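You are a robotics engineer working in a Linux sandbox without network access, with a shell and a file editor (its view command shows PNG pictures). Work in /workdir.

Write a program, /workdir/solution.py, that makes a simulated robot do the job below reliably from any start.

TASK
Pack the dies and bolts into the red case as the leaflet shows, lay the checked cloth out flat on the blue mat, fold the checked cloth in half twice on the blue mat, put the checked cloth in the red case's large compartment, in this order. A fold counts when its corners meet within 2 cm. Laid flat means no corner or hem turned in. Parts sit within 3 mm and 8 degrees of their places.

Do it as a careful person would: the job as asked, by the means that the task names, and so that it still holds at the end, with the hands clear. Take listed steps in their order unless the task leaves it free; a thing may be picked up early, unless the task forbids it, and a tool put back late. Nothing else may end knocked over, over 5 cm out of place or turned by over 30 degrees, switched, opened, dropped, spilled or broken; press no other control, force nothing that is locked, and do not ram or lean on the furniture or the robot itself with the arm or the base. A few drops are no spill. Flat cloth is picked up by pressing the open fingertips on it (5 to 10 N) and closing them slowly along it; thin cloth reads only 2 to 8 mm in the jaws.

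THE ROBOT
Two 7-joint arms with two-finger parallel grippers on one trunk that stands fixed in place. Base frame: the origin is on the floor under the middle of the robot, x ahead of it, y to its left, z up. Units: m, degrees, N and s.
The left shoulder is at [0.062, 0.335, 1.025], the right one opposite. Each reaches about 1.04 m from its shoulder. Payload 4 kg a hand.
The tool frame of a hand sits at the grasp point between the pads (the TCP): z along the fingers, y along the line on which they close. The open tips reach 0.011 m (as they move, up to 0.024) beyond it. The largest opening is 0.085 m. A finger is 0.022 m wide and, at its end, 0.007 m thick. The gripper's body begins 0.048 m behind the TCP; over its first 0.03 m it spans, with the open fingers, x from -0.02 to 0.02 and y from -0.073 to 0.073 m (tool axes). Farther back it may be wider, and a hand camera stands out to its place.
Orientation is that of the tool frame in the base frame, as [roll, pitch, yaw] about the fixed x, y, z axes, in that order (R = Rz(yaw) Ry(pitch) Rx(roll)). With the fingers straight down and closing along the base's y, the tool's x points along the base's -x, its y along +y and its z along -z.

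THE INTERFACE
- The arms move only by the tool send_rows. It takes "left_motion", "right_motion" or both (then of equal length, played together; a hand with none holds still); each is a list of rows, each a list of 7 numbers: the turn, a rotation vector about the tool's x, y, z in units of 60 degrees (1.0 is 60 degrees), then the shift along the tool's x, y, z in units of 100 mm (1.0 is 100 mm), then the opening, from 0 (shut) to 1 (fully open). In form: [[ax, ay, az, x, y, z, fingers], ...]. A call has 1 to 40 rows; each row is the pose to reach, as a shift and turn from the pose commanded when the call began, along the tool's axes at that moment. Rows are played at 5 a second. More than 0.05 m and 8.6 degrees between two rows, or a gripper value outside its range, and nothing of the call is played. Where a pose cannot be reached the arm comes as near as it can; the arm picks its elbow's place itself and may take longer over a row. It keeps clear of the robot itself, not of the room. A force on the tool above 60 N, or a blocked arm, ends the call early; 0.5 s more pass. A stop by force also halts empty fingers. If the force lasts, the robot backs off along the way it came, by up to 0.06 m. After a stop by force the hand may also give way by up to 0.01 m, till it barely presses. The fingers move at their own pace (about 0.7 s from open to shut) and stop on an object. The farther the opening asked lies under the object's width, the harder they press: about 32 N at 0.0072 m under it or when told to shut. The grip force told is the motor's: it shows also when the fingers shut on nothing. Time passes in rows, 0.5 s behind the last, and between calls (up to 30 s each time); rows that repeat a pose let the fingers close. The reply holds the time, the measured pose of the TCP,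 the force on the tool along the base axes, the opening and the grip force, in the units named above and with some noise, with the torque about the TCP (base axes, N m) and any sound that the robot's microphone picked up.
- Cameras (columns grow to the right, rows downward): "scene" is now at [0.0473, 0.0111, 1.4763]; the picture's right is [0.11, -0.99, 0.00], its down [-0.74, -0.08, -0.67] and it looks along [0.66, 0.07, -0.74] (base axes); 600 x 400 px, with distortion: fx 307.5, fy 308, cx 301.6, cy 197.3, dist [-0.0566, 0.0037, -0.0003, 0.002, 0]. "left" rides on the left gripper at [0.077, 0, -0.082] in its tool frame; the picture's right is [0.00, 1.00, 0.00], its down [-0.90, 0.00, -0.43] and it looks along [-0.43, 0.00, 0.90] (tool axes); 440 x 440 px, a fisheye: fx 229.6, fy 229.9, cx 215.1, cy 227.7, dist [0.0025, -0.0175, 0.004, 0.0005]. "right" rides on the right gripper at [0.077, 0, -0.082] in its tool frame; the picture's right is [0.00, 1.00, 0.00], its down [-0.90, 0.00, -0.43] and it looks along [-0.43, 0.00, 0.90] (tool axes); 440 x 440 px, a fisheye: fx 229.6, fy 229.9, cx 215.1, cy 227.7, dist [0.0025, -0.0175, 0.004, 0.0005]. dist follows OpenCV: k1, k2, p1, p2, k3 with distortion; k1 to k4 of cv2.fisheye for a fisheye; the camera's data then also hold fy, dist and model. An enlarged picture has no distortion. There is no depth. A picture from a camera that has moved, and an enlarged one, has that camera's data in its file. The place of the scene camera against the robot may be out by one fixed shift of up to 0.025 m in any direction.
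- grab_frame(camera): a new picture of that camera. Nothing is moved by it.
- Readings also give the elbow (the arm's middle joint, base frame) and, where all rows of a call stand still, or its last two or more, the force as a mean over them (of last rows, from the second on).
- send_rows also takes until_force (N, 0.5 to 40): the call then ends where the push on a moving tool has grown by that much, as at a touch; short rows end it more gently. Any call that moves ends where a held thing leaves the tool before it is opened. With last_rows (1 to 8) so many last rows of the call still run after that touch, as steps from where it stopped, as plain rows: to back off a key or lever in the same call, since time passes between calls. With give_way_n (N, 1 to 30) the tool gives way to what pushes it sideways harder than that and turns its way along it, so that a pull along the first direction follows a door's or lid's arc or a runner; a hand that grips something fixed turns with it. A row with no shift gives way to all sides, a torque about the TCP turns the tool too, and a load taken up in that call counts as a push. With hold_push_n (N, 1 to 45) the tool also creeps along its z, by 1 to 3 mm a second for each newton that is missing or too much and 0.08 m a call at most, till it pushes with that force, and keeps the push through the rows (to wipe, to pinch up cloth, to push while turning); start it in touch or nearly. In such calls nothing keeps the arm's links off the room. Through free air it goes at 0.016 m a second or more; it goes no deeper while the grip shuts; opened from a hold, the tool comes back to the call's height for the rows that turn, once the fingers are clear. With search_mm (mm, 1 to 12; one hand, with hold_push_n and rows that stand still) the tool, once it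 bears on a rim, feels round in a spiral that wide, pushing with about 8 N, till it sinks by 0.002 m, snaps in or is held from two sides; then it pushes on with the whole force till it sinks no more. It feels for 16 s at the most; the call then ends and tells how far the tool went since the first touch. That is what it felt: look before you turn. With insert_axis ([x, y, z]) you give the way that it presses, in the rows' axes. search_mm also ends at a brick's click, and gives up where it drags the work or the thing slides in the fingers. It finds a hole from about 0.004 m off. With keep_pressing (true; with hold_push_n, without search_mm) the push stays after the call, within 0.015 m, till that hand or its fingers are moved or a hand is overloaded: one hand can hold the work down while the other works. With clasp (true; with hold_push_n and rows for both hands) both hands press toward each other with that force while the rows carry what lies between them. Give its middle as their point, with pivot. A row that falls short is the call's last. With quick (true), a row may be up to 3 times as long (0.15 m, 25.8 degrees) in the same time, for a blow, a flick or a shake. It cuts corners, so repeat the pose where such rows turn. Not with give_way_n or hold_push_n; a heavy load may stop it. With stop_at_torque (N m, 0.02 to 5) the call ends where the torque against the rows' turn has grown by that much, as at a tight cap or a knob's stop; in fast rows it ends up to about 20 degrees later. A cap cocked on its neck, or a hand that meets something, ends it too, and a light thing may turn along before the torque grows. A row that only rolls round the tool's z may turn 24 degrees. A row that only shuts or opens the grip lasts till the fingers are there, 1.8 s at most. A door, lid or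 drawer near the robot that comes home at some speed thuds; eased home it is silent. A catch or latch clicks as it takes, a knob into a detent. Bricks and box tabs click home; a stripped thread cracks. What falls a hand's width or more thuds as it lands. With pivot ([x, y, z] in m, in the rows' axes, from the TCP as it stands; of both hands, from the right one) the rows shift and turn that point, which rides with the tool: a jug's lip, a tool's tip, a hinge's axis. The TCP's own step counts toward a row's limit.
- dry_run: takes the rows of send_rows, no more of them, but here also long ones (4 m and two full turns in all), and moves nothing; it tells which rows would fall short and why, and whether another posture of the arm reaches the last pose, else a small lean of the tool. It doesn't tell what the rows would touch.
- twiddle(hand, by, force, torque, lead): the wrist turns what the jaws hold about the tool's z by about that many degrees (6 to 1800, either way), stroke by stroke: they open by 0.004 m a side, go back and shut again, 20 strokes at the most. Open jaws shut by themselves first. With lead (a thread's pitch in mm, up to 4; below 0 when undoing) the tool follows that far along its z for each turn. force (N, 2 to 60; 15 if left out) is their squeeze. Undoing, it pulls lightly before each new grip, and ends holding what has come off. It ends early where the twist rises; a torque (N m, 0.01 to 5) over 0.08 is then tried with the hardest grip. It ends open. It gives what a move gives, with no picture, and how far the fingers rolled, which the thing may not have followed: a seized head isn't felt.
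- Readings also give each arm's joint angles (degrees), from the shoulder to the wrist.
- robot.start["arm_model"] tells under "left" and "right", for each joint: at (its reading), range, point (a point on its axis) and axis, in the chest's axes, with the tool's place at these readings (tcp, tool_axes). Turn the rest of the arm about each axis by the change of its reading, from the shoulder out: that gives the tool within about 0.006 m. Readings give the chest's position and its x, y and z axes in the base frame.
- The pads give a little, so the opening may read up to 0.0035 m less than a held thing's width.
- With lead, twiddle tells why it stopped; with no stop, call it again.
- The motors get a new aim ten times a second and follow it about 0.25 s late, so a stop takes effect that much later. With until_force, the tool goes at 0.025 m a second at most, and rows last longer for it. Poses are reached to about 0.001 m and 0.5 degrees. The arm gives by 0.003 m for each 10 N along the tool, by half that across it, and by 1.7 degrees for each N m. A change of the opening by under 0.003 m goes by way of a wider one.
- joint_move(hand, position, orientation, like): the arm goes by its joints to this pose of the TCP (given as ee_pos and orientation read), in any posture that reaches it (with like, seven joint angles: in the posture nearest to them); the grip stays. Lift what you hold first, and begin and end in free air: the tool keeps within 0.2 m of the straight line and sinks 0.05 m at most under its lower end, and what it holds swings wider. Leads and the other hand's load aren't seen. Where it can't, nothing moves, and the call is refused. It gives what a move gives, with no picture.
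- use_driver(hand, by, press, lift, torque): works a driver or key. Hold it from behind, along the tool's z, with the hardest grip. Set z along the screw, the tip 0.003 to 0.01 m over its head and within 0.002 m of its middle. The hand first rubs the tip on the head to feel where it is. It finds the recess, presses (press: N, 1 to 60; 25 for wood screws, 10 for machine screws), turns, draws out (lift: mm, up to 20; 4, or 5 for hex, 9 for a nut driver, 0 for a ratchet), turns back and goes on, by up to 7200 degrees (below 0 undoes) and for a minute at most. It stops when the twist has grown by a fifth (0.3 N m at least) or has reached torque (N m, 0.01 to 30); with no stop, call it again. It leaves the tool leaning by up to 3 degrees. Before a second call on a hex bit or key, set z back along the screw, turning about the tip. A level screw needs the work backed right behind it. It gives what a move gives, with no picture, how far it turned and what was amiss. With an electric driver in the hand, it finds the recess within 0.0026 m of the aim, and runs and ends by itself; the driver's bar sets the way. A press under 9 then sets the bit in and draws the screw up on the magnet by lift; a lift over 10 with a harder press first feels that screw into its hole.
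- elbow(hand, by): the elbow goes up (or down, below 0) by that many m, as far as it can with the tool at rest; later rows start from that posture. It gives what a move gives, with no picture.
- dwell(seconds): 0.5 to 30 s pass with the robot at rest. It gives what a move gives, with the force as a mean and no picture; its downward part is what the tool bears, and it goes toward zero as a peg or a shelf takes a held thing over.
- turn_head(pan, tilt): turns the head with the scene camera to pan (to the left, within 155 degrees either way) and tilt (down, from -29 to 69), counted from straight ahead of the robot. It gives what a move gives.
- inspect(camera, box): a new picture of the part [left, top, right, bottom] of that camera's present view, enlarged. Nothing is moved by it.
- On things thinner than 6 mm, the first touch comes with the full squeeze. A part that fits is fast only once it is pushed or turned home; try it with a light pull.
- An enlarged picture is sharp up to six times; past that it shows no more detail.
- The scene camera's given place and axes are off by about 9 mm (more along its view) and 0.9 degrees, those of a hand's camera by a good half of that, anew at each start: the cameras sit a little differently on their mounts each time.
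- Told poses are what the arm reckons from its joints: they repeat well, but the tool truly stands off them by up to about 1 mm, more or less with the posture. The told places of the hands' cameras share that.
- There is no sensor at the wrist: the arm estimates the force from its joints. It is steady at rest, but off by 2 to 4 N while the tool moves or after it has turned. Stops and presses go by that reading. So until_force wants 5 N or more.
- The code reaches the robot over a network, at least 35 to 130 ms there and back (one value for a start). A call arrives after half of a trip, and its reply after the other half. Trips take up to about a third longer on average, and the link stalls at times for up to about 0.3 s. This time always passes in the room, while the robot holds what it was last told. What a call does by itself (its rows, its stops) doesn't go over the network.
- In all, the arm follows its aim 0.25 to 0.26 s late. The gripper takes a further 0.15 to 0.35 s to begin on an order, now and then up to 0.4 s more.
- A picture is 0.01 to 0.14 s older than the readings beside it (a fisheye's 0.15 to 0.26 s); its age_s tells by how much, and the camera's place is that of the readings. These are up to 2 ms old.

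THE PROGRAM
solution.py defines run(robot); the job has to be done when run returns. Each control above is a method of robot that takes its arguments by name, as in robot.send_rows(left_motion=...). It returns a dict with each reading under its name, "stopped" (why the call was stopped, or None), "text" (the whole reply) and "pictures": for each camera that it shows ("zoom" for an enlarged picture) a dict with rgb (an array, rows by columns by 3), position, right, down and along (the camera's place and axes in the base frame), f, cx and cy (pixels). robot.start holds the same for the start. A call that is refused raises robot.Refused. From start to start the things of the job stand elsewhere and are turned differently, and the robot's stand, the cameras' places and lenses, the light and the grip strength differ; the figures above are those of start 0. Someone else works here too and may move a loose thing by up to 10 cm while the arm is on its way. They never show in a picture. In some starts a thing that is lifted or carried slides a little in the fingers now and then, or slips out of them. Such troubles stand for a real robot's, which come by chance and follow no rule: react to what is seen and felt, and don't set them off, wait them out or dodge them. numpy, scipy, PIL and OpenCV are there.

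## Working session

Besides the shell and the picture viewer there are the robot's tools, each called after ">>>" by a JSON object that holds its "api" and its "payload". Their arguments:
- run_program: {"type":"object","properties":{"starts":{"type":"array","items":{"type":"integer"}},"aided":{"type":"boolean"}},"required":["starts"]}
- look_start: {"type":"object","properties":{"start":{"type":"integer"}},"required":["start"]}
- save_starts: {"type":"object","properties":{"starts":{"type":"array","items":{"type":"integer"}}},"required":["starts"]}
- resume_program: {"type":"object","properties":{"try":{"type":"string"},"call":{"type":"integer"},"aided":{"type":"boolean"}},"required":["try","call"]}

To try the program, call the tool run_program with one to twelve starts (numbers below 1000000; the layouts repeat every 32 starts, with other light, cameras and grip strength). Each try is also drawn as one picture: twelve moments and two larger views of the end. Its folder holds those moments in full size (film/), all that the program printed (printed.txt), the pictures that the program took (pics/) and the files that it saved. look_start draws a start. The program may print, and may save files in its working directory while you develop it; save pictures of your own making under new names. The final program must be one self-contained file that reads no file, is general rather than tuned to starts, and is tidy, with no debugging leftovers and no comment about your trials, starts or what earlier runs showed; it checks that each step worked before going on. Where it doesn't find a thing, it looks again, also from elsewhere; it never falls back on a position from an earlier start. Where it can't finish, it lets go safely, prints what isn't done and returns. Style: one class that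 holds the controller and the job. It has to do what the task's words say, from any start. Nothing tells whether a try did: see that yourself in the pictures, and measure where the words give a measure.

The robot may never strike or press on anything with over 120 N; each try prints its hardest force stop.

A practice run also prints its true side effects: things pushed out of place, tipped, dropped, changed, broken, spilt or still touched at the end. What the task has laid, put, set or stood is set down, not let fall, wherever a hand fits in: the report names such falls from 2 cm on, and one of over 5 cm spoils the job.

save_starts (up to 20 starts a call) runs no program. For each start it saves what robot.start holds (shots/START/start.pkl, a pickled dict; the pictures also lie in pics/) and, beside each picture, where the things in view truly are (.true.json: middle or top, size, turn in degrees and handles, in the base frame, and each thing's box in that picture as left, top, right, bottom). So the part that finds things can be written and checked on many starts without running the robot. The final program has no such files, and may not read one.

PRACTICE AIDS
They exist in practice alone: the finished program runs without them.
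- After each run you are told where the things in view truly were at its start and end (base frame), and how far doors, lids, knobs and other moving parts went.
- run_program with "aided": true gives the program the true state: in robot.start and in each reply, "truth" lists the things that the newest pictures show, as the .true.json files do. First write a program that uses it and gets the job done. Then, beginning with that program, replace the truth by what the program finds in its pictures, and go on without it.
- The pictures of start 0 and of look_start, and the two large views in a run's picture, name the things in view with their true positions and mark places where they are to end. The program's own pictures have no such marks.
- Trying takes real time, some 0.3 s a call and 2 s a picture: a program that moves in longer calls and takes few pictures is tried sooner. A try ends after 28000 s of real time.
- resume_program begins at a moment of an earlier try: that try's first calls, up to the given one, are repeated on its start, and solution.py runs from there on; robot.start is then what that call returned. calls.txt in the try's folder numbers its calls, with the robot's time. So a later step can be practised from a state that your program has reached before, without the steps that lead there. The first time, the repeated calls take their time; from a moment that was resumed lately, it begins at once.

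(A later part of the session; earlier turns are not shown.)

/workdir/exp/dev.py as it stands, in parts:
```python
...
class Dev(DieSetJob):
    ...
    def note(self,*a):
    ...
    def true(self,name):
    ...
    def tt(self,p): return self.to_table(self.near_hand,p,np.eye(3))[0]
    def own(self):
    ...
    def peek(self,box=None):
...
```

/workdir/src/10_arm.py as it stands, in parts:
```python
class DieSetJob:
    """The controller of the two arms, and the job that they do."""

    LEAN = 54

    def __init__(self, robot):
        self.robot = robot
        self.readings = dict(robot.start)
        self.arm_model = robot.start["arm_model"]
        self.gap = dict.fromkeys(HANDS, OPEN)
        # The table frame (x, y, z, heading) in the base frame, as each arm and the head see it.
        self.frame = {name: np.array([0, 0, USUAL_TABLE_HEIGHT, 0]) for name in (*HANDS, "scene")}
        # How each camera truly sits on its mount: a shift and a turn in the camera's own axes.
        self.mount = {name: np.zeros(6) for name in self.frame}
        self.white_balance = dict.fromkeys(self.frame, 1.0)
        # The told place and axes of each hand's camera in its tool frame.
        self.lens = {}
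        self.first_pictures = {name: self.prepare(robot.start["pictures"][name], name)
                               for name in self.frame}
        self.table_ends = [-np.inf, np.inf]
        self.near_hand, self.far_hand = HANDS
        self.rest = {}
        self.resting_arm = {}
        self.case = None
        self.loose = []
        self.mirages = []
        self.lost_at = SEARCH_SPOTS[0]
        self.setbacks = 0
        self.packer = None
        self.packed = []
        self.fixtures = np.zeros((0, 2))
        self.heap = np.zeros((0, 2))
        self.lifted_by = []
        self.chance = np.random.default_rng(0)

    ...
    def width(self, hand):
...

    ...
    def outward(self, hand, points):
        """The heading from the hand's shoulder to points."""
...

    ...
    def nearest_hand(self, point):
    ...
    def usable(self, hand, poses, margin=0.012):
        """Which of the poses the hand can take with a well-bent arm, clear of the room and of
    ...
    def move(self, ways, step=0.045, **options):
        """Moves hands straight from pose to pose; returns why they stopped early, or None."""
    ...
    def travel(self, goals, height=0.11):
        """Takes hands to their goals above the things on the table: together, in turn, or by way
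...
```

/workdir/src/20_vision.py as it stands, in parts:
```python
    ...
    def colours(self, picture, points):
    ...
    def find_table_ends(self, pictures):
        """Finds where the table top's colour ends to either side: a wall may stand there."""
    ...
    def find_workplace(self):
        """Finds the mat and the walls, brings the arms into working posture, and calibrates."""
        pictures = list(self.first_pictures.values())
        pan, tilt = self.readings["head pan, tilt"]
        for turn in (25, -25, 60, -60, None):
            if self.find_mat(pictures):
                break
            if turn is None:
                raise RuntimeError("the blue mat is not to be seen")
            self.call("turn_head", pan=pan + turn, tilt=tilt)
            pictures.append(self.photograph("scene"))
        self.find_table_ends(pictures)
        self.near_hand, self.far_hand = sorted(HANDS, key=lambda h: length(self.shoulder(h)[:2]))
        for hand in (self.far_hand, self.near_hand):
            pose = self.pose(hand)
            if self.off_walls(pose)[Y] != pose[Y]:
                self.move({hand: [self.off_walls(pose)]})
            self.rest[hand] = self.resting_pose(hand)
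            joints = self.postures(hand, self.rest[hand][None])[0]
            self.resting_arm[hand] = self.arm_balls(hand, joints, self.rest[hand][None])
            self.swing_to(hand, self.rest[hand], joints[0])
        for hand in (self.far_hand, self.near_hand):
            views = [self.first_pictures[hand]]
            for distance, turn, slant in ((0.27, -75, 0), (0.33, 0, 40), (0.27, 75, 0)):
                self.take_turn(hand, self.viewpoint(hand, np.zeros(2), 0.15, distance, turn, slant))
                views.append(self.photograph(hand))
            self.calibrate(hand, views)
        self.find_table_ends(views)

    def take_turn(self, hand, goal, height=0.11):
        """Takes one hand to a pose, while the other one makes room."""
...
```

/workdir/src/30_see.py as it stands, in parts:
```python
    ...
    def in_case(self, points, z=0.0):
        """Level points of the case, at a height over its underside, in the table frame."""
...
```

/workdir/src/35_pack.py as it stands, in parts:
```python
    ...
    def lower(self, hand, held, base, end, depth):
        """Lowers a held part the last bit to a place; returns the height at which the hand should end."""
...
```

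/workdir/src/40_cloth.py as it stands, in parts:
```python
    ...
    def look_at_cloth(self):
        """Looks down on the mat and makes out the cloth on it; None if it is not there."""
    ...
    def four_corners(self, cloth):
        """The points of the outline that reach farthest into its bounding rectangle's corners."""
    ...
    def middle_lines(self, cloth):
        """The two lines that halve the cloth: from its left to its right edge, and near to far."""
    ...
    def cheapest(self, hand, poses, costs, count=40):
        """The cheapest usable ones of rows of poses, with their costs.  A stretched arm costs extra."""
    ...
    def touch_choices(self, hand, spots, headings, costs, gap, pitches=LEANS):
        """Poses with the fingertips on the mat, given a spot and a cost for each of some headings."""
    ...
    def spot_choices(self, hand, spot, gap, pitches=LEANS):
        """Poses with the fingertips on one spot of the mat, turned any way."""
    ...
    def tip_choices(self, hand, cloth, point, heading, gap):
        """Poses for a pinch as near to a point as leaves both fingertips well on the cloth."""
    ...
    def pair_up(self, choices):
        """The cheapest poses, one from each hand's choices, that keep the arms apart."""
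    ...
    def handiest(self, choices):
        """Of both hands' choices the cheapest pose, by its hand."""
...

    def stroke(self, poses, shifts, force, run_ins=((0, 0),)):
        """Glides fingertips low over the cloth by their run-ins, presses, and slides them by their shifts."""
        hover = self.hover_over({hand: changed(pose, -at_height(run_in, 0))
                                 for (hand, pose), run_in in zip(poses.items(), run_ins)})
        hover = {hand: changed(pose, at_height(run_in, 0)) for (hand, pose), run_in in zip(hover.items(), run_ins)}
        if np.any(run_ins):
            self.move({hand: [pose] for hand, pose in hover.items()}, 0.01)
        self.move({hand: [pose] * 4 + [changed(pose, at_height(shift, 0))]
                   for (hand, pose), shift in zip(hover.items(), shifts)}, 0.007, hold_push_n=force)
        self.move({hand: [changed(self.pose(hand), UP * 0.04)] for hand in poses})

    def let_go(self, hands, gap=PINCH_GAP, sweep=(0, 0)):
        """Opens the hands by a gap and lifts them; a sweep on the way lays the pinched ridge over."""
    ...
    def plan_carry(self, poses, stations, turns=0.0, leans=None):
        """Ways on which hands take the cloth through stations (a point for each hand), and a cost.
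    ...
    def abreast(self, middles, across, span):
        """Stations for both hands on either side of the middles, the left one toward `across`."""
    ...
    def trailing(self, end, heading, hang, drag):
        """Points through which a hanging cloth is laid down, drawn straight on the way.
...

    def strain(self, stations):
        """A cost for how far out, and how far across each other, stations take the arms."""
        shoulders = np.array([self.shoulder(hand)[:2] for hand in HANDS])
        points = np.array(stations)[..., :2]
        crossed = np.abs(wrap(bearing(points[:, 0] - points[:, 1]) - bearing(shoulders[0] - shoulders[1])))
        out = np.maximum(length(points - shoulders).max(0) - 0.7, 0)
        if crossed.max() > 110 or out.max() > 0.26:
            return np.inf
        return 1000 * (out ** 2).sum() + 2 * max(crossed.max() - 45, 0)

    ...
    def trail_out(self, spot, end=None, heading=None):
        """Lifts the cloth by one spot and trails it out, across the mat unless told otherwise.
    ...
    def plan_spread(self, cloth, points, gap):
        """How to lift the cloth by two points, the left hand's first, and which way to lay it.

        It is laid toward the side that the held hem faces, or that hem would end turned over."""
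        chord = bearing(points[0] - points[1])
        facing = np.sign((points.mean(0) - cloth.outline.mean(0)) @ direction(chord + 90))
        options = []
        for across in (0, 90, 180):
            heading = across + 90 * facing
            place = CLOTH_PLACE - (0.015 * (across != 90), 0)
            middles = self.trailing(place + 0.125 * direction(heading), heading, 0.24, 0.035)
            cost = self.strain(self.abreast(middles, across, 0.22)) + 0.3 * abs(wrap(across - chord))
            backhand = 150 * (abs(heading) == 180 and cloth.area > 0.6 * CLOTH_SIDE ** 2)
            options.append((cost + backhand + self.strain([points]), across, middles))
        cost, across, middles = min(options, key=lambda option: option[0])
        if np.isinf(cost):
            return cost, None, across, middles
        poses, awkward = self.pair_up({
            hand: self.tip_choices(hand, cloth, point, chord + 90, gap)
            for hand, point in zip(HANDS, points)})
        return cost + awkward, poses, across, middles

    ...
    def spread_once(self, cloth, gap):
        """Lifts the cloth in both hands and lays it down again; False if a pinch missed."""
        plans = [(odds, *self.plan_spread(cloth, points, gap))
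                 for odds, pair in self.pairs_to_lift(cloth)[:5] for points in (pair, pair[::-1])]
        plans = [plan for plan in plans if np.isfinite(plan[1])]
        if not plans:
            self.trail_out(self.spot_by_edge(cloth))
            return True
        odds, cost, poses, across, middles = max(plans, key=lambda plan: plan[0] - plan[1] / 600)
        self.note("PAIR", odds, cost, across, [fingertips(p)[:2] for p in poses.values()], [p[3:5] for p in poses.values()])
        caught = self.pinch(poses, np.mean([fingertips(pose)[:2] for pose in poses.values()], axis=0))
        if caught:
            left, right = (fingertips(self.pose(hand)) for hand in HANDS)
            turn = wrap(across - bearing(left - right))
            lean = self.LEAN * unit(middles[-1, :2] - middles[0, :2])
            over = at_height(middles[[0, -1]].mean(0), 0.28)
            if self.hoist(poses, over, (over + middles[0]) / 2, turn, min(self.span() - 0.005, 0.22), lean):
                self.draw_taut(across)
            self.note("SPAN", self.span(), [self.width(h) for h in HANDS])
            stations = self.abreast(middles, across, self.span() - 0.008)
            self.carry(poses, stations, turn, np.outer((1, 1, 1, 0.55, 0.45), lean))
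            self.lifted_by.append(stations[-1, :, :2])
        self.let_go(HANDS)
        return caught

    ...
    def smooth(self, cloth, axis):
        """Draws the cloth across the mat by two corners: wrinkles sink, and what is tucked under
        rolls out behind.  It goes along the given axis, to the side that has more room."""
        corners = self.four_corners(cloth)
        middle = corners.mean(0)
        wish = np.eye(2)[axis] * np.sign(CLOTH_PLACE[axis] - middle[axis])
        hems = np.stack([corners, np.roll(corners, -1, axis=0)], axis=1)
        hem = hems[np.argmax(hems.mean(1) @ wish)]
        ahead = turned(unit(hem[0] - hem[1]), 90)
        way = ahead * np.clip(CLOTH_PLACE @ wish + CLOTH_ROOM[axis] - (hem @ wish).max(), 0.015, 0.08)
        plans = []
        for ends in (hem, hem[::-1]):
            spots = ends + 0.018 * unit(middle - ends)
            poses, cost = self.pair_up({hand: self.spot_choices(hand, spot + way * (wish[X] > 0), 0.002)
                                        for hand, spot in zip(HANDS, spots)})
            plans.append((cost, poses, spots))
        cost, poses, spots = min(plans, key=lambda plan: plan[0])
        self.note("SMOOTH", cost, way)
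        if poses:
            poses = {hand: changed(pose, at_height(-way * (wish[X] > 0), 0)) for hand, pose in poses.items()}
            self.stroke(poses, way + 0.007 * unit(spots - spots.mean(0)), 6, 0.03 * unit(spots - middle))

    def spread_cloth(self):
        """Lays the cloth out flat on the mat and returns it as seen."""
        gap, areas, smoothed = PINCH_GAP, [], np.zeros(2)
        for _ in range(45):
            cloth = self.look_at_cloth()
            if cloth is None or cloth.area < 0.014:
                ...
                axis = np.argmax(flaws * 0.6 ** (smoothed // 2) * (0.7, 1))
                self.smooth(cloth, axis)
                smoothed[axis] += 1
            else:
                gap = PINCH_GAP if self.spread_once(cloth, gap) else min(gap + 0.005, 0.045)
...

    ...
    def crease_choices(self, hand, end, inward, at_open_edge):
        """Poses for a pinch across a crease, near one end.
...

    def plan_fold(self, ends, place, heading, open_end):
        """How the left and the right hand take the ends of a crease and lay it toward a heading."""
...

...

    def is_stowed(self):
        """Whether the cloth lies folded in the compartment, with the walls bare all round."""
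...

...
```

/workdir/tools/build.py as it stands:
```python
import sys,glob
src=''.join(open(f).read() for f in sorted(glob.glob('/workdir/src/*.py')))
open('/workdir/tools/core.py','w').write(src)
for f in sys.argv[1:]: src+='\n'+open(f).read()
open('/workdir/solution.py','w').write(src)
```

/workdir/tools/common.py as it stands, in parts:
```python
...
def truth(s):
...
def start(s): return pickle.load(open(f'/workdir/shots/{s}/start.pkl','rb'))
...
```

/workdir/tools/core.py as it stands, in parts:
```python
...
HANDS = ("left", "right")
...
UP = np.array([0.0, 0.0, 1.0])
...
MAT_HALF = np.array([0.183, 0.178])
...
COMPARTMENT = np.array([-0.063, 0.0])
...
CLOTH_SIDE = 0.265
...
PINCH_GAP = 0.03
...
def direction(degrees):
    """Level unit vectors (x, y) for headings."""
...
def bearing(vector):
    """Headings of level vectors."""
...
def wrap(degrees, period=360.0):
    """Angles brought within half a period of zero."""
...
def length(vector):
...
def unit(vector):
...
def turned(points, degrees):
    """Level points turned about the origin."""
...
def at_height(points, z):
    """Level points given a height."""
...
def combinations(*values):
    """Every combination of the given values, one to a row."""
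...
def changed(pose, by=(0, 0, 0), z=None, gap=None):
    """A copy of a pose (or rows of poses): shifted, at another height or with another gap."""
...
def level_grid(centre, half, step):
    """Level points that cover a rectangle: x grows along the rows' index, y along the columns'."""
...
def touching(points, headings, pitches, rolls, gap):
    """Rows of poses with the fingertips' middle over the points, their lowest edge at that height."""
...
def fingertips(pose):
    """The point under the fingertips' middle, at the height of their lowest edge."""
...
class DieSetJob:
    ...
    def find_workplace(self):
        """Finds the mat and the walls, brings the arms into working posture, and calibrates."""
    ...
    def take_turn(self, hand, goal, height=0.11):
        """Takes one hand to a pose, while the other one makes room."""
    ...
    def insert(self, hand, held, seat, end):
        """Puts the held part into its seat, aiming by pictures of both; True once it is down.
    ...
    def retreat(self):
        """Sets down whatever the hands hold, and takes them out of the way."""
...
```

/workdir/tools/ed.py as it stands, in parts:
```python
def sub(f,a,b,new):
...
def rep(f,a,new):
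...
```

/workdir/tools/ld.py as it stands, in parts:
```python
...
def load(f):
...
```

```bash
cd /workdir && sed -n 1,213p src/20_vision.py
```

```text
    # ------------------------------------------------------------------ cameras

    def prepare(self, picture, camera):
        """A picture just taken, ready for use.  A hand's camera is placed by the hand's own pose."""
        axes = np.column_stack([picture["right"], picture["down"], picture["along"]])
        place = picture["position"]
        if camera in HANDS:
            tcp = np.array(self.readings[camera + "_ee_pos"])
            tool = Rotation.from_euler("xyz", self.readings[camera + "_orientation"], True).as_matrix()
            place = tcp + tool @ self.lens.setdefault(camera, ((place - tcp) @ tool, tool.T @ axes))[0]
        return dict(picture, camera=camera, position=place, axes=axes, edges={},
                    rgb=np.asarray(picture["rgb"], np.float32))

    def camera_pose(self, picture):
        """Where the camera of a picture truly stood, and its axes (right, down, along)."""
        place, axes = self.to_table(picture["camera"], picture["position"], picture["axes"])
        return self.remount(picture["camera"], place, axes)

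    def remount(self, camera, place, axes):
        mount = self.mount[camera]
        return place + axes @ mount[:3], axes @ Rotation.from_rotvec(mount[3:]).as_matrix()

    def project(self, picture, points, camera_pose=None):
        """The pixels (column, row) at which points show in a picture."""
        place, axes = camera_pose or self.camera_pose(picture)
        seen = (points - place) @ axes
        if picture.get("model") == "fisheye":
            off_axis = np.maximum(length(seen[..., :2]), 1e-9)
            angle = np.minimum(np.arctan2(off_axis, seen[..., 2]), 1.5)
            bent = angle * np.polyval([*picture["dist"][::-1], 1], angle ** 2)
            flat = seen[..., :2] * (bent / off_axis)[..., None]
        else:
            flat = seen[..., :2] / np.maximum(seen[..., 2:], 1e-3)
            if "dist" in picture:
                k1, k2, _, _, k3 = picture["dist"]
                flat = flat * np.polyval([k3, k2, k1, 1], np.minimum(length(flat), 1.6) ** 2)[..., None]
        focus = (picture["f"], picture.get("fy", picture["f"]))
        return flat * focus + (picture["cx"], picture["cy"])

    def colours(self, picture, points):
        return sample(picture["rgb"], self.project(picture, points)) * self.white_balance[picture["camera"]]

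    def in_sight(self, picture, points):
        """Which points show in a hand's picture, clear of the fingers."""
        place, axes = self.camera_pose(picture)
        _, down, along = np.moveaxis((points - place) @ axes, -1, 0)
        return np.isfinite(self.colours(picture, points)[..., 0]) & (down < 0.21 * along)

    def photograph(self, camera):
        return self.prepare(self.call("grab_frame", camera=camera)["pictures"][camera], camera)

    def enlarge(self, hand, points):
        """An enlarged picture, from a hand's camera, of the space around the given points."""
        pose, (place, axes) = self.pose(hand), self.lens[hand]
        camera = self.remount(hand, pose[:3] + tool_axes(pose) @ place, tool_axes(pose) @ axes)
        whole = self.first_pictures[hand]
        pixels = self.project(whole, points.reshape(-1, 3), camera)
        size = np.array(whole["rgb"].shape[1::-1])
        low = np.clip(pixels.min(0), 0, size - 40)
        box = np.concatenate([low, np.clip(pixels.max(0), low + 40, size)]).round().astype(int)
        reply = self.call("inspect", camera=hand, box=box.tolist())
        return self.prepare(reply["pictures"]["zoom"], hand)

    def viewpoint(self, hand, target, radius, distance, turn=0.0, slant=0.0):
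        """A pose from which the camera sees a disc on the table past the open fingers.

        It comes as near as the arm allows to the wished turn of the hand from the arm's
        direction, and to the wished slant of the line of sight from the vertical."""
        turns, slants = combinations(np.arange(-120, 121, 15), np.arange(-15, 61, 5)).T
        lens_tilt = np.degrees(np.arcsin(-self.lens[hand][1][0, 2]))
        tilt = lens_tilt + min(11 - np.degrees(np.arctan2(radius, distance)), 0)
        sight = (Rotation.from_euler("z", self.outward(hand, target), degrees=True)
                 * Rotation.from_euler("y", -slants[:, None], degrees=True))
        tool = (sight * Rotation.from_euler("z", turns[:, None], degrees=True)
                * Rotation.from_euler("xy", (180, -tilt), degrees=True))
        places = at_height(target, 0) + sight.apply(UP) * distance - tool.apply(self.lens[hand][0])
        poses = poses_from(places, tool, OPEN)
        cost = 0.3 * np.abs(turns - turn) + np.abs(slants - slant)
        good = self.usable(hand, poses, 0.03) & (poses[:, Z] > 0.09) & (poses[:, PITCH] < 70)
        if not good.any():
            raise RuntimeError(f"the {hand} hand finds no place to look from")
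        return poses[good][np.argmin(cost[good])]

    def support(self, picture, points, tangents, blur):
        """How well the picture's edges bear out a contour, or each of a stack of contours."""
        if blur not in picture["edges"]:
            picture["edges"][blur] = edge_map(picture["rgb"] * self.white_balance[picture["camera"]], blur)
        pixels = self.project(picture, points)
        along = self.project(picture, points + 0.1 * tangents) - pixels
        edges = np.nan_to_num(sample(picture["edges"][blur], pixels))
        fits = (edges * direction(2 * bearing(along))).sum(-1)
        return (fits * length(along)).sum(-1) / length(along).sum(-1)

    def match(self, pictures, contours, pivot, freedoms, blur=1.2, stiffness=0.0):
        """The shift, and the turn about a pivot, that lay contours best on their pictures' edges.

        Each freedom is a twist that may be taken up to once either way.  Also returns the support."""
        best, spread = np.zeros(len(freedoms)), np.eye(len(freedoms)) * 0.35
        for count in (200 * len(freedoms), *[40 * len(freedoms)] * (2 + len(freedoms))):
            tries = np.vstack([best, self.chance.multivariate_normal(best, spread, count)]).clip(-1, 1)
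            shifts, turns = np.split(tries @ freedoms, 2, axis=1)
            turning = Rotation.from_rotvec(-turns).as_matrix()
            scores = np.mean([
                self.support(picture, (points - pivot) @ turning + pivot + shifts[:, None],
                             tangents @ turning, blur)
                for picture, (points, tangents) in zip(pictures, contours)], axis=0)
            order = np.argsort(stiffness * length(tries) - scores)[:len(tries) // 12]
            best = tries[order[0]]
            spread = (tries[order] - best).T @ (tries[order] - best) / len(order) / 2
        return shifts[order[0]], Rotation.from_rotvec(turns[order[0]]), scores[order[0]]

    # ------------------------------------------------------------------ the workplace

    def find_mat(self, pictures):
        """Sets the table frame roughly from the blue patch in the pictures, if it is there."""
        step = 0.005
        ground = level_grid((0.5, 0), (0.7, 1.0), step)
        for frame in self.frame.values():
            frame[:] = 0, 0, USUAL_TABLE_HEIGHT, 0
        blue = np.any([is_mat(self.colours(p, at_height(ground, 0))) for p in pictures], axis=0)
        patch = largest_patch(cv2.morphologyEx(blue.astype(np.uint8), cv2.MORPH_OPEN, disc(2)))
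        if patch.sum() * step ** 2 < 2.4 * MAT_HALF.prod():
            return False
        centre, sides, angle = cv2.minAreaRect(ground[patch].astype(np.float32))
        heading = bearing(centre) + wrap(angle - bearing(centre), 90)
        for frame in self.frame.values():
            frame[:] = *centre, USUAL_TABLE_HEIGHT, heading
        return bool(np.abs(np.array(sides) - MAT_HALF.sum()).max() < 0.07)

    def find_table_ends(self, pictures):
        """Finds where the table top's colour ends to either side: a wall may stand there."""
        step = 0.004
        for index, side in enumerate((-1, 1)):
            strip = level_grid((-0.03, MAT_HALF[1] + 0.33), (0.15, 0.32), step) * (1, side)
            ends = []
            for picture in pictures:
                rgb = self.colours(picture, at_height(strip, 0))
                tint = np.where(rgb.max(-1) > 50, redness(rgb), np.nan)
                drop = np.nan_to_num(tint[:, :-6] - tint[:, 6:])
                share = ((drop > 0.04) & (tint[:, :-6] < 0.12) & (tint[:, 6:] < -0.01)).mean(0)
                wide = np.flatnonzero(share > 0.6)
                if len(wide):
                    ends.append(abs(strip[0, int(wide[wide < wide[0] + 8].mean()) + 3, 1]))
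            if ends:
                self.table_ends[index] = side * np.median(ends)

    def mat_edges(self, picture, reach):
        """Points on the mat's edges, the edges' directions, and the pixels where they show."""
        outward = np.repeat(direction(np.arange(4) * 90.0), 40, axis=0)
        along = turned(outward, 90)
        points = (outward + along * np.tile(np.linspace(-0.93, 0.93, 40), 4)[:, None]) * MAT_HALF
        offsets = np.linspace(-reach, reach, 61)
        lines = at_height(points[:, None] + outward[:, None] * offsets[:, None], MAT_TOP)
        rgb = self.colours(picture, lines)
        blue = np.nan_to_num(rgb[..., 2] - rgb[..., 0])
        inner, outer = np.median(blue[:, :12], axis=1), np.median(blue[:, -12:], axis=1)
        share = (blue - outer[:, None]) / np.maximum(inner - outer, 1)[:, None]
        edge = (np.clip(2 * share - 0.5, 0, 1).sum(1) - 30.5) * (offsets[1] - offsets[0])
        good = (is_mat(rgb[:, :12]).all(1) & ~is_mat(rgb[:, -12:]).any(1)
                & (rgb[:, -12:].min((1, 2)) > 0.7 * rgb[:, 0, 1]))
        pixels = self.project(picture, at_height(points + outward * edge[:, None], MAT_TOP))
        return points[good], along[good], pixels[good]

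    def finger_column(self, hand, picture):
        """The column at which the fingertips' middle shows in a picture just taken."""
        axes, tips, half = tool_axes(self.pose(hand)), tips_middle(self.pose(hand)), FINGER_WIDTH / 2
        thick, long = PAD
        pad = np.array([(half, 0, 0), (half, 0, -long), (half, thick, -long), (half, thick, 0),
                        (half, 0, 0), (-half, 0, 0), (-half, 0, -long)]) + (0, OPEN / 2, 0)
        for reach, blur in ((0.009, 2.5), (0.002, 1.2)):
            contour = along_lines(*(tips + pad * (1, side, 1) @ axes.T for side in (-1, 1)))
            tips = tips + self.match([picture], [contour], tips, twists(np.eye(3) * reach), blur)[0]
        return self.project(picture, tips)[0]

    def calibrate(self, hand, pictures):
        """Fits the table frame and the camera's seat to the mat's edges in the pictures, and to
        the open fingers in the last of them."""
        def misfit(values):
            self.frame[hand], self.mount[hand] = values[:4], values[4:10]
            errors = [values[4:7] / 0.02, values[7:10] / 0.03, values[10:] / 0.5,
                      [(values[Z] - USUAL_TABLE_HEIGHT) / 0.002] * 30]
            if column:
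                errors.append([self.project(pictures[-1], tips_middle(self.pose(hand)))[0] - column] * 60)
            for picture, (points, along, pixels) in zip(pictures, edges):
                here = self.project(picture, at_height(points, MAT_TOP))
                ahead = self.project(picture, at_height(points + 0.002 * along, MAT_TOP))
                errors.append(((pixels - here) * turned(unit(ahead - here), 90)).sum(1) + values[10])
            return np.concatenate(errors)

        mat = self.colours(pictures[-1], at_height(level_grid((0, 0), 0.12, 0.005), 0))
        self.white_balance[hand] = MAT_COLOUR / np.median(mat[is_mat(mat)], axis=0)
        values = np.concatenate([self.frame[hand], self.mount[hand], [0]])
        for reach in (0.04, 0.02, 0.01, 0.008):
            edges = [self.mat_edges(picture, reach) for picture in pictures]
            column = reach < 0.02 and self.finger_column(hand, pictures[-1])
            values = least_squares(misfit, values, loss="soft_l1", f_scale=0.3, x_scale="jac").x
            errors = misfit(values)
        if len(errors) < 150 or np.median(np.abs(errors)) > 0.6:
            raise RuntimeError(f"the {hand} camera's pictures of the mat do not agree")
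        return errors

    def off_walls(self, pose):
        """The pose moved so far from the walls that the hand can turn right round."""
        pose = np.array(pose, float)
        pose[Y] = np.clip(pose[Y], self.table_ends[0] + 0.15, self.table_ends[1] - 0.15)
        return pose

    def resting_pose(self, hand):
        """A pose on the hand's own side in which the arm is out of the other one's way."""
        shoulder = self.shoulder(hand)
        aside = 0.12 * np.sign(shoulder[Y] - self.shoulder(self.other(hand))[Y])
        return self.off_walls([shoulder[X] + 0.32, shoulder[Y] + aside, 0.2, 0, 0, 0, OPEN])
```

```bash
cd /workdir && cat tools/ed.py && python3 - <<'E'
import sys; sys.path.insert(0,'tools')
from ed import *
rep('20_vision.py','''    def mat_edges(self, picture, reach):''','''    def find_front_edge(self, pictures):
        """Finds where the table top ends between the mat and the robot."""
        strip = level_grid((-MAT_HALF[0] - 0.046, 0), (0.04, 0.15), 0.002)
        rgb = np.hstack([self.colours(picture, at_height(strip, 0)) for picture in pictures])
        change = np.median(np.nan_to_num(length(rgb[2:] - rgb[:-2])), axis=1)
        self.front_edge = strip[np.argmax(change) + 1, 0, X]

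    def mat_edges(self, picture, reach):''')
rep('20_vision.py','''        self.find_table_ends(views)
''','''        self.find_table_ends(views)
        self.find_front_edge(views)
''')
rep('10_arm.py','''        self.near_hand, self.far_hand = HANDS
''','''        self.front_edge = -MAT_HALF[0]
        self.near_hand, self.far_hand = HANDS
''')
E
python3 tools/build.py && cd tools && python3 - <<'E'
from ld import *
from common import *
for d in sorted(glob.glob('../runs/031*')):
    fs=sorted(glob.glob(d+'/p*.pkl')); s,_=load(fs[8]); s.find_front_edge([load(f)[1] for f in fs[3:6]]); print(d[-2:],round(s.front_edge,3),end='; ')
print()
for n in range(32):
    T=truth(n); m=[t for t in T if t['name']=='blue mat'][0]; f=lambda p:turned(np.array(p[:2])-m['top'][:2],-m['yaw']-90)
    P=np.array([f(t['centre']) for t in T if ('die' in t['name'] or 'bolt' in t['name']) and 'case' not in t['name'] and 'centre' in t]); c=[t for t in T if 'checked' in t['name']]
    print(n,P[np.argmin(P[:,1])].round(2),f(c[0]['centre']).round(2) if c else None,end=' | ')
E
```

```text
def sub(f,a,b,new):
    f='/workdir/'+f;s=open(f).read();i=s.index(a);j=s.index(b,i+1) if b else len(s);open(f,'w').write(s[:i]+new+s[j:])
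def rep(f,a,new):
    f='/workdir/'+f;s=open(f).read();assert s.count(a)==1,(s.count(a),a);open(f,'w').write(s.replace(a,new))Traceback (most recent call last):
  File "<stdin>", line 3, in <module>
  File "/workdir/tools/ed.py", line 4, in rep
    f='/workdir/'+f;s=open(f).read();assert s.count(a)==1,(s.count(a),a);open(f,'w').write(s.replace(a,new))
                      ~~~~^^^
FileNotFoundError: [Errno 2] No such file or directory: '/workdir/20_vision.py'
Traceback (most recent call last):
  File "<stdin>", line 4, in <module>
AttributeError: 'DieSetJob' object has no attribute 'find_front_edge'
```

```bash
cd /workdir && python3 - <<'E'
import sys; sys.path.insert(0,'tools')
from ed import *
rep('src/20_vision.py','''    def mat_edges(self, picture, reach):''','''    def find_front_edge(self, pictures):
        """Finds where the table top ends between the mat and the robot."""
        strip = level_grid((-MAT_HALF[0] - 0.046, 0), (0.04, 0.15), 0.002)
        rgb = np.hstack([self.colours(picture, at_height(strip, 0)) for picture in pictures])
        change = np.median(np.nan_to_num(length(rgb[2:] - rgb[:-2])), axis=1)
        self.front_edge = strip[np.argmax(change) + 1, 0, X]

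    def mat_edges(self, picture, reach):''')
rep('src/20_vision.py','''        self.find_table_ends(views)
''','''        self.find_table_ends(views)
        self.find_front_edge(views)
''')
rep('src/10_arm.py','''        self.near_hand, self.far_hand = HANDS
''','''        self.front_edge = -MAT_HALF[0]
        self.near_hand, self.far_hand = HANDS
''')
E
python3 tools/build.py && cd tools && python3 - <<'E'
from ld import *
from common import *
for d in sorted(glob.glob('../runs/031*')):
    fs=sorted(glob.glob(d+'/p*.pkl')); s,_=load(fs[8]); s.find_front_edge([load(f)[1] for f in fs[3:6]]); print(d[-2:],round(s.front_edge,3),end='; ')
print()
for n in range(32):
    T=truth(n); m=[t for t in T if t['name']=='blue mat'][0]; f=lambda p:turned(np.array(p[:2])-m['top'][:2],-m['yaw']-90)
    P=np.array([f(t['centre']) for t in T if ('die' in t['name'] or 'bolt' in t['name']) and 'case' not in t['name'] and 'centre' in t]); c=[t for t in T if 'checked' in t['name']]
    print(n,P[np.argmin(P[:,1])].round(2),f(c[0]['centre']).round(2) if c else None,end=' | ')
E
```

```text
64 -0.205; 65 -0.205; 67 -0.203; 68 -0.203; 69 -0.205; 71 -0.205; 74 -0.205; 80 -0.205; 84 -0.203; 86 -0.205; 88 -0.205; 94 -0.205; 
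0 [-0.12  0.05] [0.15 0.28] | 1 [0.02 0.03] [0.13 0.32] | 2 [-0.05  0.05] [0.13 0.25] | 3 [-0.11  0.05] [0.16 0.23] | 4 [-0.13  0.1 ] [0.15 0.29] | 5 [-0.06  0.05] [0.16 0.28] | 6 [-0.05  0.02] [0.14 0.21] | 7 [-0.    0.07] [0.15 0.21] | 8 [-0.    0.02] [0.16 0.3 ] | 9 [-0.16  0.13] [0.17 0.24] | 10 [-0.03  0.13] [0.11 0.32] | 11 [-0.07  0.02] [0.15 0.27] | 12 [-0.12  0.04] [0.13 0.27] | 13 [-0.17  0.12] [0.15 0.25] | 14 [-0.03  0.02] [0.14 0.3 ] | 15 [-0.07  0.05] [0.15 0.31] | 16 [0.01 0.11] [0.13 0.26] | 17 [-0.05  0.01] [0.16 0.22] | 18 [-0.12  0.05] [0.14 0.3 ] | 19 [-0.03  0.15] [0.13 0.3 ] | 20 [-0.12  0.07] [0.14 0.32] | 21 [-0.07  0.05] [0.1  0.26] | 22 [-0.14  0.11] [0.14 0.3 ] | 23 [-0.02  0.04] [0.13 0.24] | 24 [-0.03  0.05] [0.16 0.27] | 25 [-0.12  0.08] [0.14 0.23] | 26 [-0.09  0.09] [0.15 0.3 ] | 27 [-0.05  0.01] [0.15 0.27] | 28 [-0.06  0.06] [0.15 0.26] | 29 [-0.15  0.06] [0.1  0.29] | 30 [-0.03  0.12] [0.14 0.21] | 31 [0.05 0.05] [0.12 0.22] | 
```

```bash
cd /workdir && cp src/40_cloth.py exp/40_cloth_031.py.txt && python3 - <<'E'
import sys; sys.path.insert(0,'tools')
from ed import *
F='src/40_cloth.py'
rep('src/10_arm.py','''    LEAN = 54

''','')
rep(F,'''    def strain(self, stations):''','''    def over_edge(self, end, hang):
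        """Points through which a hanging cloth is drawn up over the table's front edge and laid
        down.  The edge strokes its lower hem straight."""
        profile = [(self.front_edge - 0.04, hang + 0.04), (self.front_edge - 0.04, hang / 2),
                   (self.front_edge + 0.06, hang / 4 + 0.01), (end[X] - 0.03, 0.025), (end[X], end[Z])]
        return np.array([(x, end[Y], z) for x, z in profile])

    def strain(self, stations):''')
rep(F,'''            middles = self.trailing(place + 0.125 * direction(heading), heading, 0.24, 0.035)
''','''            end = place + 0.125 * direction(heading)
            middles = (self.trailing(end, heading, 0.24, 0.035) if heading
                       else self.over_edge(at_height(end, 0.007), 0.24))
''')
rep(F,'''            backhand = 150 * (abs(heading) == 180 and cloth.area > 0.6 * CLOTH_SIDE ** 2)
''','''            backhand = (heading != 0) * (150 if cloth.area > 0.6 * CLOTH_SIDE ** 2 else 50)
''')
rep(F,"lean = self.LEAN * unit","lean = 30 * unit")
rep(F,'''            self.stroke(poses, way + 0.007 * unit(spots - spots.mean(0)), 6, 0.03 * unit(spots - middle))
''','''            self.stroke(poses, way + 0.007 * unit(spots - spots.mean(0)), 0.03 * unit(spots - middle))
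        return poses is not None
''')
rep(F,'''                self.smooth(cloth, axis)
                smoothed[axis] += 1
''','''                if not self.smooth(cloth, axis):
                    self.smooth(cloth, 1 - axis)
                smoothed[axis] += 1
''')
rep(F,"def stroke(self, poses, shifts, force, run_ins","def stroke(self, poses, shifts, run_ins")
rep(F,"0.007, hold_push_n=force)","0.007, hold_push_n=6)")
sub(F,'    def plan_fold(','    def is_stowed(','''    def plan_fold(self, ends, end, open_end):
        """How the left and the right hand take the ends of a crease and lay it down at a point."""
        chord = bearing(ends[0] - ends[1])
        turn = wrap(90 - chord)
        stations = self.abreast(self.over_edge(end, CLOTH_SIDE / 2 - 0.013), 90, length(ends[0] - ends[1]) - 0.03)
        if abs(turn) > 120 or np.isinf(self.strain([at_height(ends, 0), *stations])):
            return np.inf, None, stations, turn
        poses, cost = self.pair_up({
            hand: self.crease_choices(hand, end, inward, np.array_equal(end, open_end))
            for hand, end, inward in zip(HANDS, ends, (chord + 180, chord))})
        if poses:
            cost += 0.3 * abs(turn) + self.plan_carry(poses, stations, turn)[1]
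        return cost, poses, stations, turn

    def fold(self, creases, open_end=None):
        """Lifts the cloth at both ends of the handiest crease, so that its halves hang side by
        side, and lays it down with the crease on the far side.  Returns it as seen then."""
        end = np.array([-0.015, 0, 0.007 if open_end is None else 0.012])
        plans = [self.plan_fold(ends, end, open_end) for crease in creases for ends in (crease, crease[::-1])]
        cost, poses, stations, turn = min(plans, key=lambda plan: plan[0])
        if np.isinf(cost):
            raise RuntimeError("the arms cannot reach the crease")
        self.note("FOLD", cost, turn, [fingertips(p)[:2] for p in poses.values()], [p[3:5] for p in poses.values()])
        sweep = np.zeros(2)
        if self.pinch(poses):
            left, right = (fingertips(pose) for pose in poses.values())
            self.hoist(poses, (left + right) / 2, stations[0].mean(0), turn, length(left - right) - 0.002)
            self.carry(poses, stations, turn, step=0.025)
            sweep[X] = 0.022 * (open_end is None)
        self.let_go(HANDS, 0.013, sweep)
        return self.look_at_cloth()

    def bare_lower_layer(self, edge, inward):
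        """Slides the upper layer back from the open edge, so that a pinch there takes the lower."""
        poses = self.handiest({hand: self.touch_choices(hand, edge + 0.026 * direction(inward),
                                                        (inward,), 0, 0.002, range(10, 50, 6))
                               for hand in HANDS})
        self.stroke({hand: changed(pose, UP * 0.002) for hand, pose in poses.items()},
                    [0.018 * direction(inward)])

    def pat(self, spot, height):
        """Presses the stacked corners down: they tend to stand up."""
        poses = self.handiest({hand: self.spot_choices(hand, spot, 0.004, range(0, 50, 6))
                               for hand in HANDS})
        self.stroke({hand: changed(pose, UP * height) for hand, pose in poses.items()}, [(0, 0.001)])

    def is_folded(self, cloth, size):
        return cloth is not None and self.flaws(cloth, size).max() < 0.016

    def fold_twice(self, cloth):
        """Folds the flat cloth in half twice; returns it as seen, or None where a fold went wrong."""
        for _ in range(3):
            if cloth and cloth.area > 0.9 * CLOTH_SIDE ** 2:
                cloth = self.fold(self.middle_lines(cloth))
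        if not self.is_folded(cloth, (0.5, 1)):
            return None
        for _ in range(3):
            if cloth and cloth.area > 0.44 * CLOTH_SIDE ** 2:
                crease = self.middle_lines(cloth)[1]
                self.bare_lower_layer(crease[0], bearing(crease[1] - crease[0]))
                cloth = self.fold([crease], crease[0])
        return cloth if self.is_folded(cloth, (0.5, 0.5)) else None

''')
E
cat > exp/g0.py <<'E'
class C(Dev):
    """cloth-only practice: the mat is cleared by the truth"""
    def hang(self,tag):
        t=self.true('checked cloth'); self.note('HANG',tag,(self.own()*1000).round().astype(int).tolist(),t and round(t[0]['top_z']-.74,3),[self.width(h) for h in HANDS])
    def flaws(self,c,size):
        f=super().flaws(c,size); self.note('flaw',f.round(4),sum(t.corner for t in c.tips),round(f.max(),4)); return f
    def pinch(self,*a):
        r=super().pinch(*a); self.hang('pinch'); return r
    def carry(self,*a,**k):
        r=super().carry(*a,**k); self.hang('carry'); return r
    def stroke(self,*a):
        super().stroke(*a); self.hang('stroke')
    def is_stowed(self):
        r=super().is_stowed(); self.note('CLOTH',0,self.own().round(3).tolist(),(0,)); return r
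    def clear_mat(self,T):
        P=[self.tt(t['centre']) for t in T if ('die' in t['name'] or 'bolt' in t['name']) and 'case' not in t['name'] and 'centre' in t]
        N=[t['name'] for t in T if ('die' in t['name'] or 'bolt' in t['name']) and 'case' not in t['name'] and 'centre' in t]
        for i,c in enumerate(P):
            if c[1]<.205 and 'die' in N[i]:
                h='left'; G=level_grid((-.125,.31),(.055,.05),.01).reshape(-1,2)
                d=G[np.argmax(length(G[:,None]-np.array(P)[:,:2]).min(1))]; P[i]=np.array([*d,c[2]])
                for pt in range(0,70,5):
                    g=np.array([*c+UP*.015,0,pt,0,.06]); g[0]-=.012*np.sin(np.radians(pt)); g[2]-=.012*(1-np.cos(np.radians(pt))); e=changed(g,P[i]-c)
                    if self.usable(h,np.array([g,e])).all(): break
                self.take_turn(h,g); self.move({h:[changed(g,gap=0)]*2+[changed(g,UP*.06,gap=0),changed(e,UP*.06,gap=0),changed(e,gap=0),changed(e,gap=0),e,e]})
    def begin(self):
        T=self.robot.start['truth']; self.find_workplace(); self.clear_mat(T); self.readings['truth']=T
        c=self.tt([t for t in T if t['name']=='red case'][0]['centre']); self.case=np.array([*c[:2],0,0]); self.packer=self.nearest_hand(c)
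        self.trail_out(self.tt(self.true('checked cloth')[0]['centre'])[:2])
    def unfold(self,c,way):
        o=self.own(); p=o[np.argmax(o[:,2]),:2]; K=self.four_corners(c); p=K[np.argmin(length(K-p))]
        poses=self.handiest({h:self.tip_choices(h,c,p,bearing(K.mean(0)-p),PINCH_GAP) for h in HANDS}); h,=poses
        if self.pinch(poses):
            q=fingertips(poses[h])[:2]; d=way*np.sign((K.mean(0)-q)@way)
            self.carry(poses,[[at_height(q+d*k,z)] for k,z in((.06,.08),(.15,.08),(.21,.008))])
        self.let_go([h])
E
cat > exp/g1.py <<'E'
class E(C):
    REAL=2700; CAP=1500; direct=False; LAST=1500
    def plan_fold(self,ends,end,open_end):
        if open_end is None or not self.direct: return super().plan_fold(ends,end,open_end)
        chord=bearing(ends[0]-ends[1]); turn=wrap(-chord,180)
        M=self.trailing(np.array([-.068,-.07]),-90,.12,.04); M[-1,2]=end[2]
        st=self.abreast(M,chord+turn,length(ends[0]-ends[1])-.03)
        if np.isinf(self.strain([at_height(ends,0),*st])): return np.inf,None,st,turn
        poses,cost=self.pair_up({h:self.crease_choices(h,e,i,np.array_equal(e,open_end)) for h,e,i in zip(HANDS,ends,(chord+180,chord))})
        if poses: cost+=self.plan_carry(poses,st,turn)[1]
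        return cost,poses,st,turn
    def bare_lower_layer(self,edge,inward):
        if self.direct: self.pat(edge+turned((.012,-.12),inward),.002)
        super().bare_lower_layer(edge,inward); self.note('BARED'); self.look_at_cloth()
    def hoist(self,poses,over,goal,turn,span,lean=None):
        r=super().hoist(poses,over,goal,turn,span,lean)
        if lean is None and span<.15: self.peek([goal+(0,.13,.03),goal+(-.05,-.13,-.17)])
        return r
    def clamp(self,c):
        a,b=self.middle_lines(c)[0 if self.direct else 1]; u=unit(b-a); gap=.04; ch={}
        for h in HANDS:
            sg,pt=combinations((1,-1),(0,-12,12,24,36,48)).T
            P=touching(at_height(b-.008*u,.004),bearing(u)+90*sg,pt,8*sg,gap)
            ch[h]=self.cheapest(h,P,np.abs(pt)+.1*np.abs(wrap(P[:,3]-self.outward(h,b)))+500*(h!=self.packer))
        poses=self.handiest(ch); (h,p),=poses.items()
        self.travel({**self.rest,h:p},.09); self.hang('over')
        q=touching(at_height(b-.008*u,.010),p[3:4],p[4],0,0)[0]
        self.move({h:[changed(p,gap=.028),changed((p+q)/2,gap=.016),q,q]}); self.hang('clamp')
        return h,q,bearing(u)
    def shift(self,c,real):
        h,q,hd=self.clamp(c); self.note('FOLD shift',h,q)
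        if self.direct:
            pts=self.in_case(COMPARTMENT+np.outer((.165,.115,.025,-.03,-.045),(0,1)),(.025,.05,.05,.035,.014)) if real else fingertips(q)+np.array([(0,-.03,.035),(0,-.06,.02),(0,-.075,0)]); to=-90
        else:
            pts=np.array([(*q[:2],.16),*self.over_edge(np.array([-.015,0,.012]),.12)]); to=0
            if real: pts[1:]=self.in_case(COMPARTMENT+np.outer((-.12,-.115,-.03,.03,.048),(1,0)),(.16,.125,.06,.035,.014))
        self.carry({h:q},[[p] for p in pts[:2]],[0,wrap(to-hd)])
        if not self.direct: self.peek([pts[1]+(0,.13,.03),pts[1]+(-.05,-.13,-.17)])
        self.carry({h:q},[[p] for p in pts[2:]],wrap(to-hd),step=.025)
        self.let_go([h],.014,.012*direction(to))
        return self.is_stowed() if real else self.look_at_cloth()
def run(robot):
    s=E(robot); v=int(robot.start['pictures']['scene']['f']*10)
    try:
        s.begin()
        for k in range(9):
            try:
                s.direct=(v+k)%3==0; c=s.spread_cloth(); s.note('VAR','direct' if s.direct else 'edge')
                c=s.fold_twice(c); real=time.time()-s.t0>s.LAST
                if c:
                    c=s.shift(c,real)
                    if real: break
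                c=c or s.look_at_cloth()
                if c.area<.03: s.unfold(c,np.eye(2)[0 if s.direct else 1])
            except RuntimeError as e: s.note('TROUBLE',e); s.retreat()
    except Exception: s.note(traceback.format_exc()); print('EXC')
E
python3 tools/build.py exp/dev.py exp/g0.py exp/g1.py; cat tools/t2.py; python3 -c "
import sys;sys.path.insert(0,'tools')
from common import *
print([t for t in truth(0) if 'case' in t['name']][0])" | cut -c1-400; grep -n "def in_case" -A4 src/*.py; grep -n "self.packer =" -B2 -A2 src/30_see.py src/35_pack.py
```

```text
from t1 import *
import sys
def synth(j,c,size,ang=0):
    g=level_grid((0,0),MAP_HALF,MAP_STEP); m=(np.abs(turned(g-c,-ang))<np.divide(size,2)).all(-1)
    rgb=np.where(m[...,None],np.float32([180,175,155]),np.float32(MAT_COLOUR)); col=j.colours; j.colours=lambda *a:rgb
    r=j.cloth_in(None); j.colours=col; return r
for n in map(int,sys.argv[1:] if __name__=='__main__' else []):
    f,j=ready(n);t=time.time(); j.case=np.array([-.005,-.305,0,0]); j.packer=j.nearest_hand(j.in_case((.09,0)))
    def rep(w):
        print(n,w,'room %.3f arms %.3f t %.0f swings %d short %d cpu %.1f'%(f.worst,f.worst2,f.t,f.swings,f.short,time.time()-t),flush=True); f.worst=f.worst2=1
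    S=CLOTH_SIDE; Q=[]
    def look():
        h=j.near_hand; j.take_turn(h,j.viewpoint(h,np.zeros(2),.17,.36,-j.outward(h,np.zeros(2)))); return Q.pop(0)
    j.look_at_cloth=look; j.is_stowed=lambda:True
    rep('start'); j.trail_out(np.array([.14,.28]),np.array([.11,-.1]),-90); rep('aside'); j.trail_out(np.array([.14,.28])); rep('trail')
    Q.append(synth(j,(0,0),(.2,.2),30)); j.spread_once(look(),.03); rep('spread')
    j.note=lambda *a:print(*a) if a[0]!='CARRY' else 0
    for c,ax in(((0,.02),1),((0,-.02),1),((-.03,0),0),((0,0),0)): Q.append(synth(j,c,(S,S),5)); j.smooth(look(),ax); rep('smooth')
    Q+=[synth(j,(0,.02),(S,S),5),synth(j,(-.068,0),(S/2,S),1),synth(j,(-.068,0),(S/2,S/2),1)]; c=j.fold_twice(look()); rep('fold')
    j.stow_cloth(c); rep('stow'); j.retreat(); rep('end')
{'name': "red case's large compartment", 'top': [0.629, -0.245, 0.744], 'size': [0.176, 0.174], 'yaw': -90.0}
src/30_see.py:13:    def in_case(self, points, z=0.0):
src/30_see.py-14-        """Level points of the case, at a height over its underside, in the table frame."""
src/30_see.py-15-        return at_height(turned(points, self.case[3]), z) + self.case[:3]
src/30_see.py-16-
src/30_see.py-17-    def case_walls(self):
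src/30_see.py-64-            self.note("CASE", self.case, support)
src/30_see.py-65-            if support > 0.3:
src/30_see.py:66:                self.packer = self.nearest_hand(pockets)
src/30_see.py-67-                return pictures
src/30_see.py-68-        raise RuntimeError("the red case is not to be seen")
```

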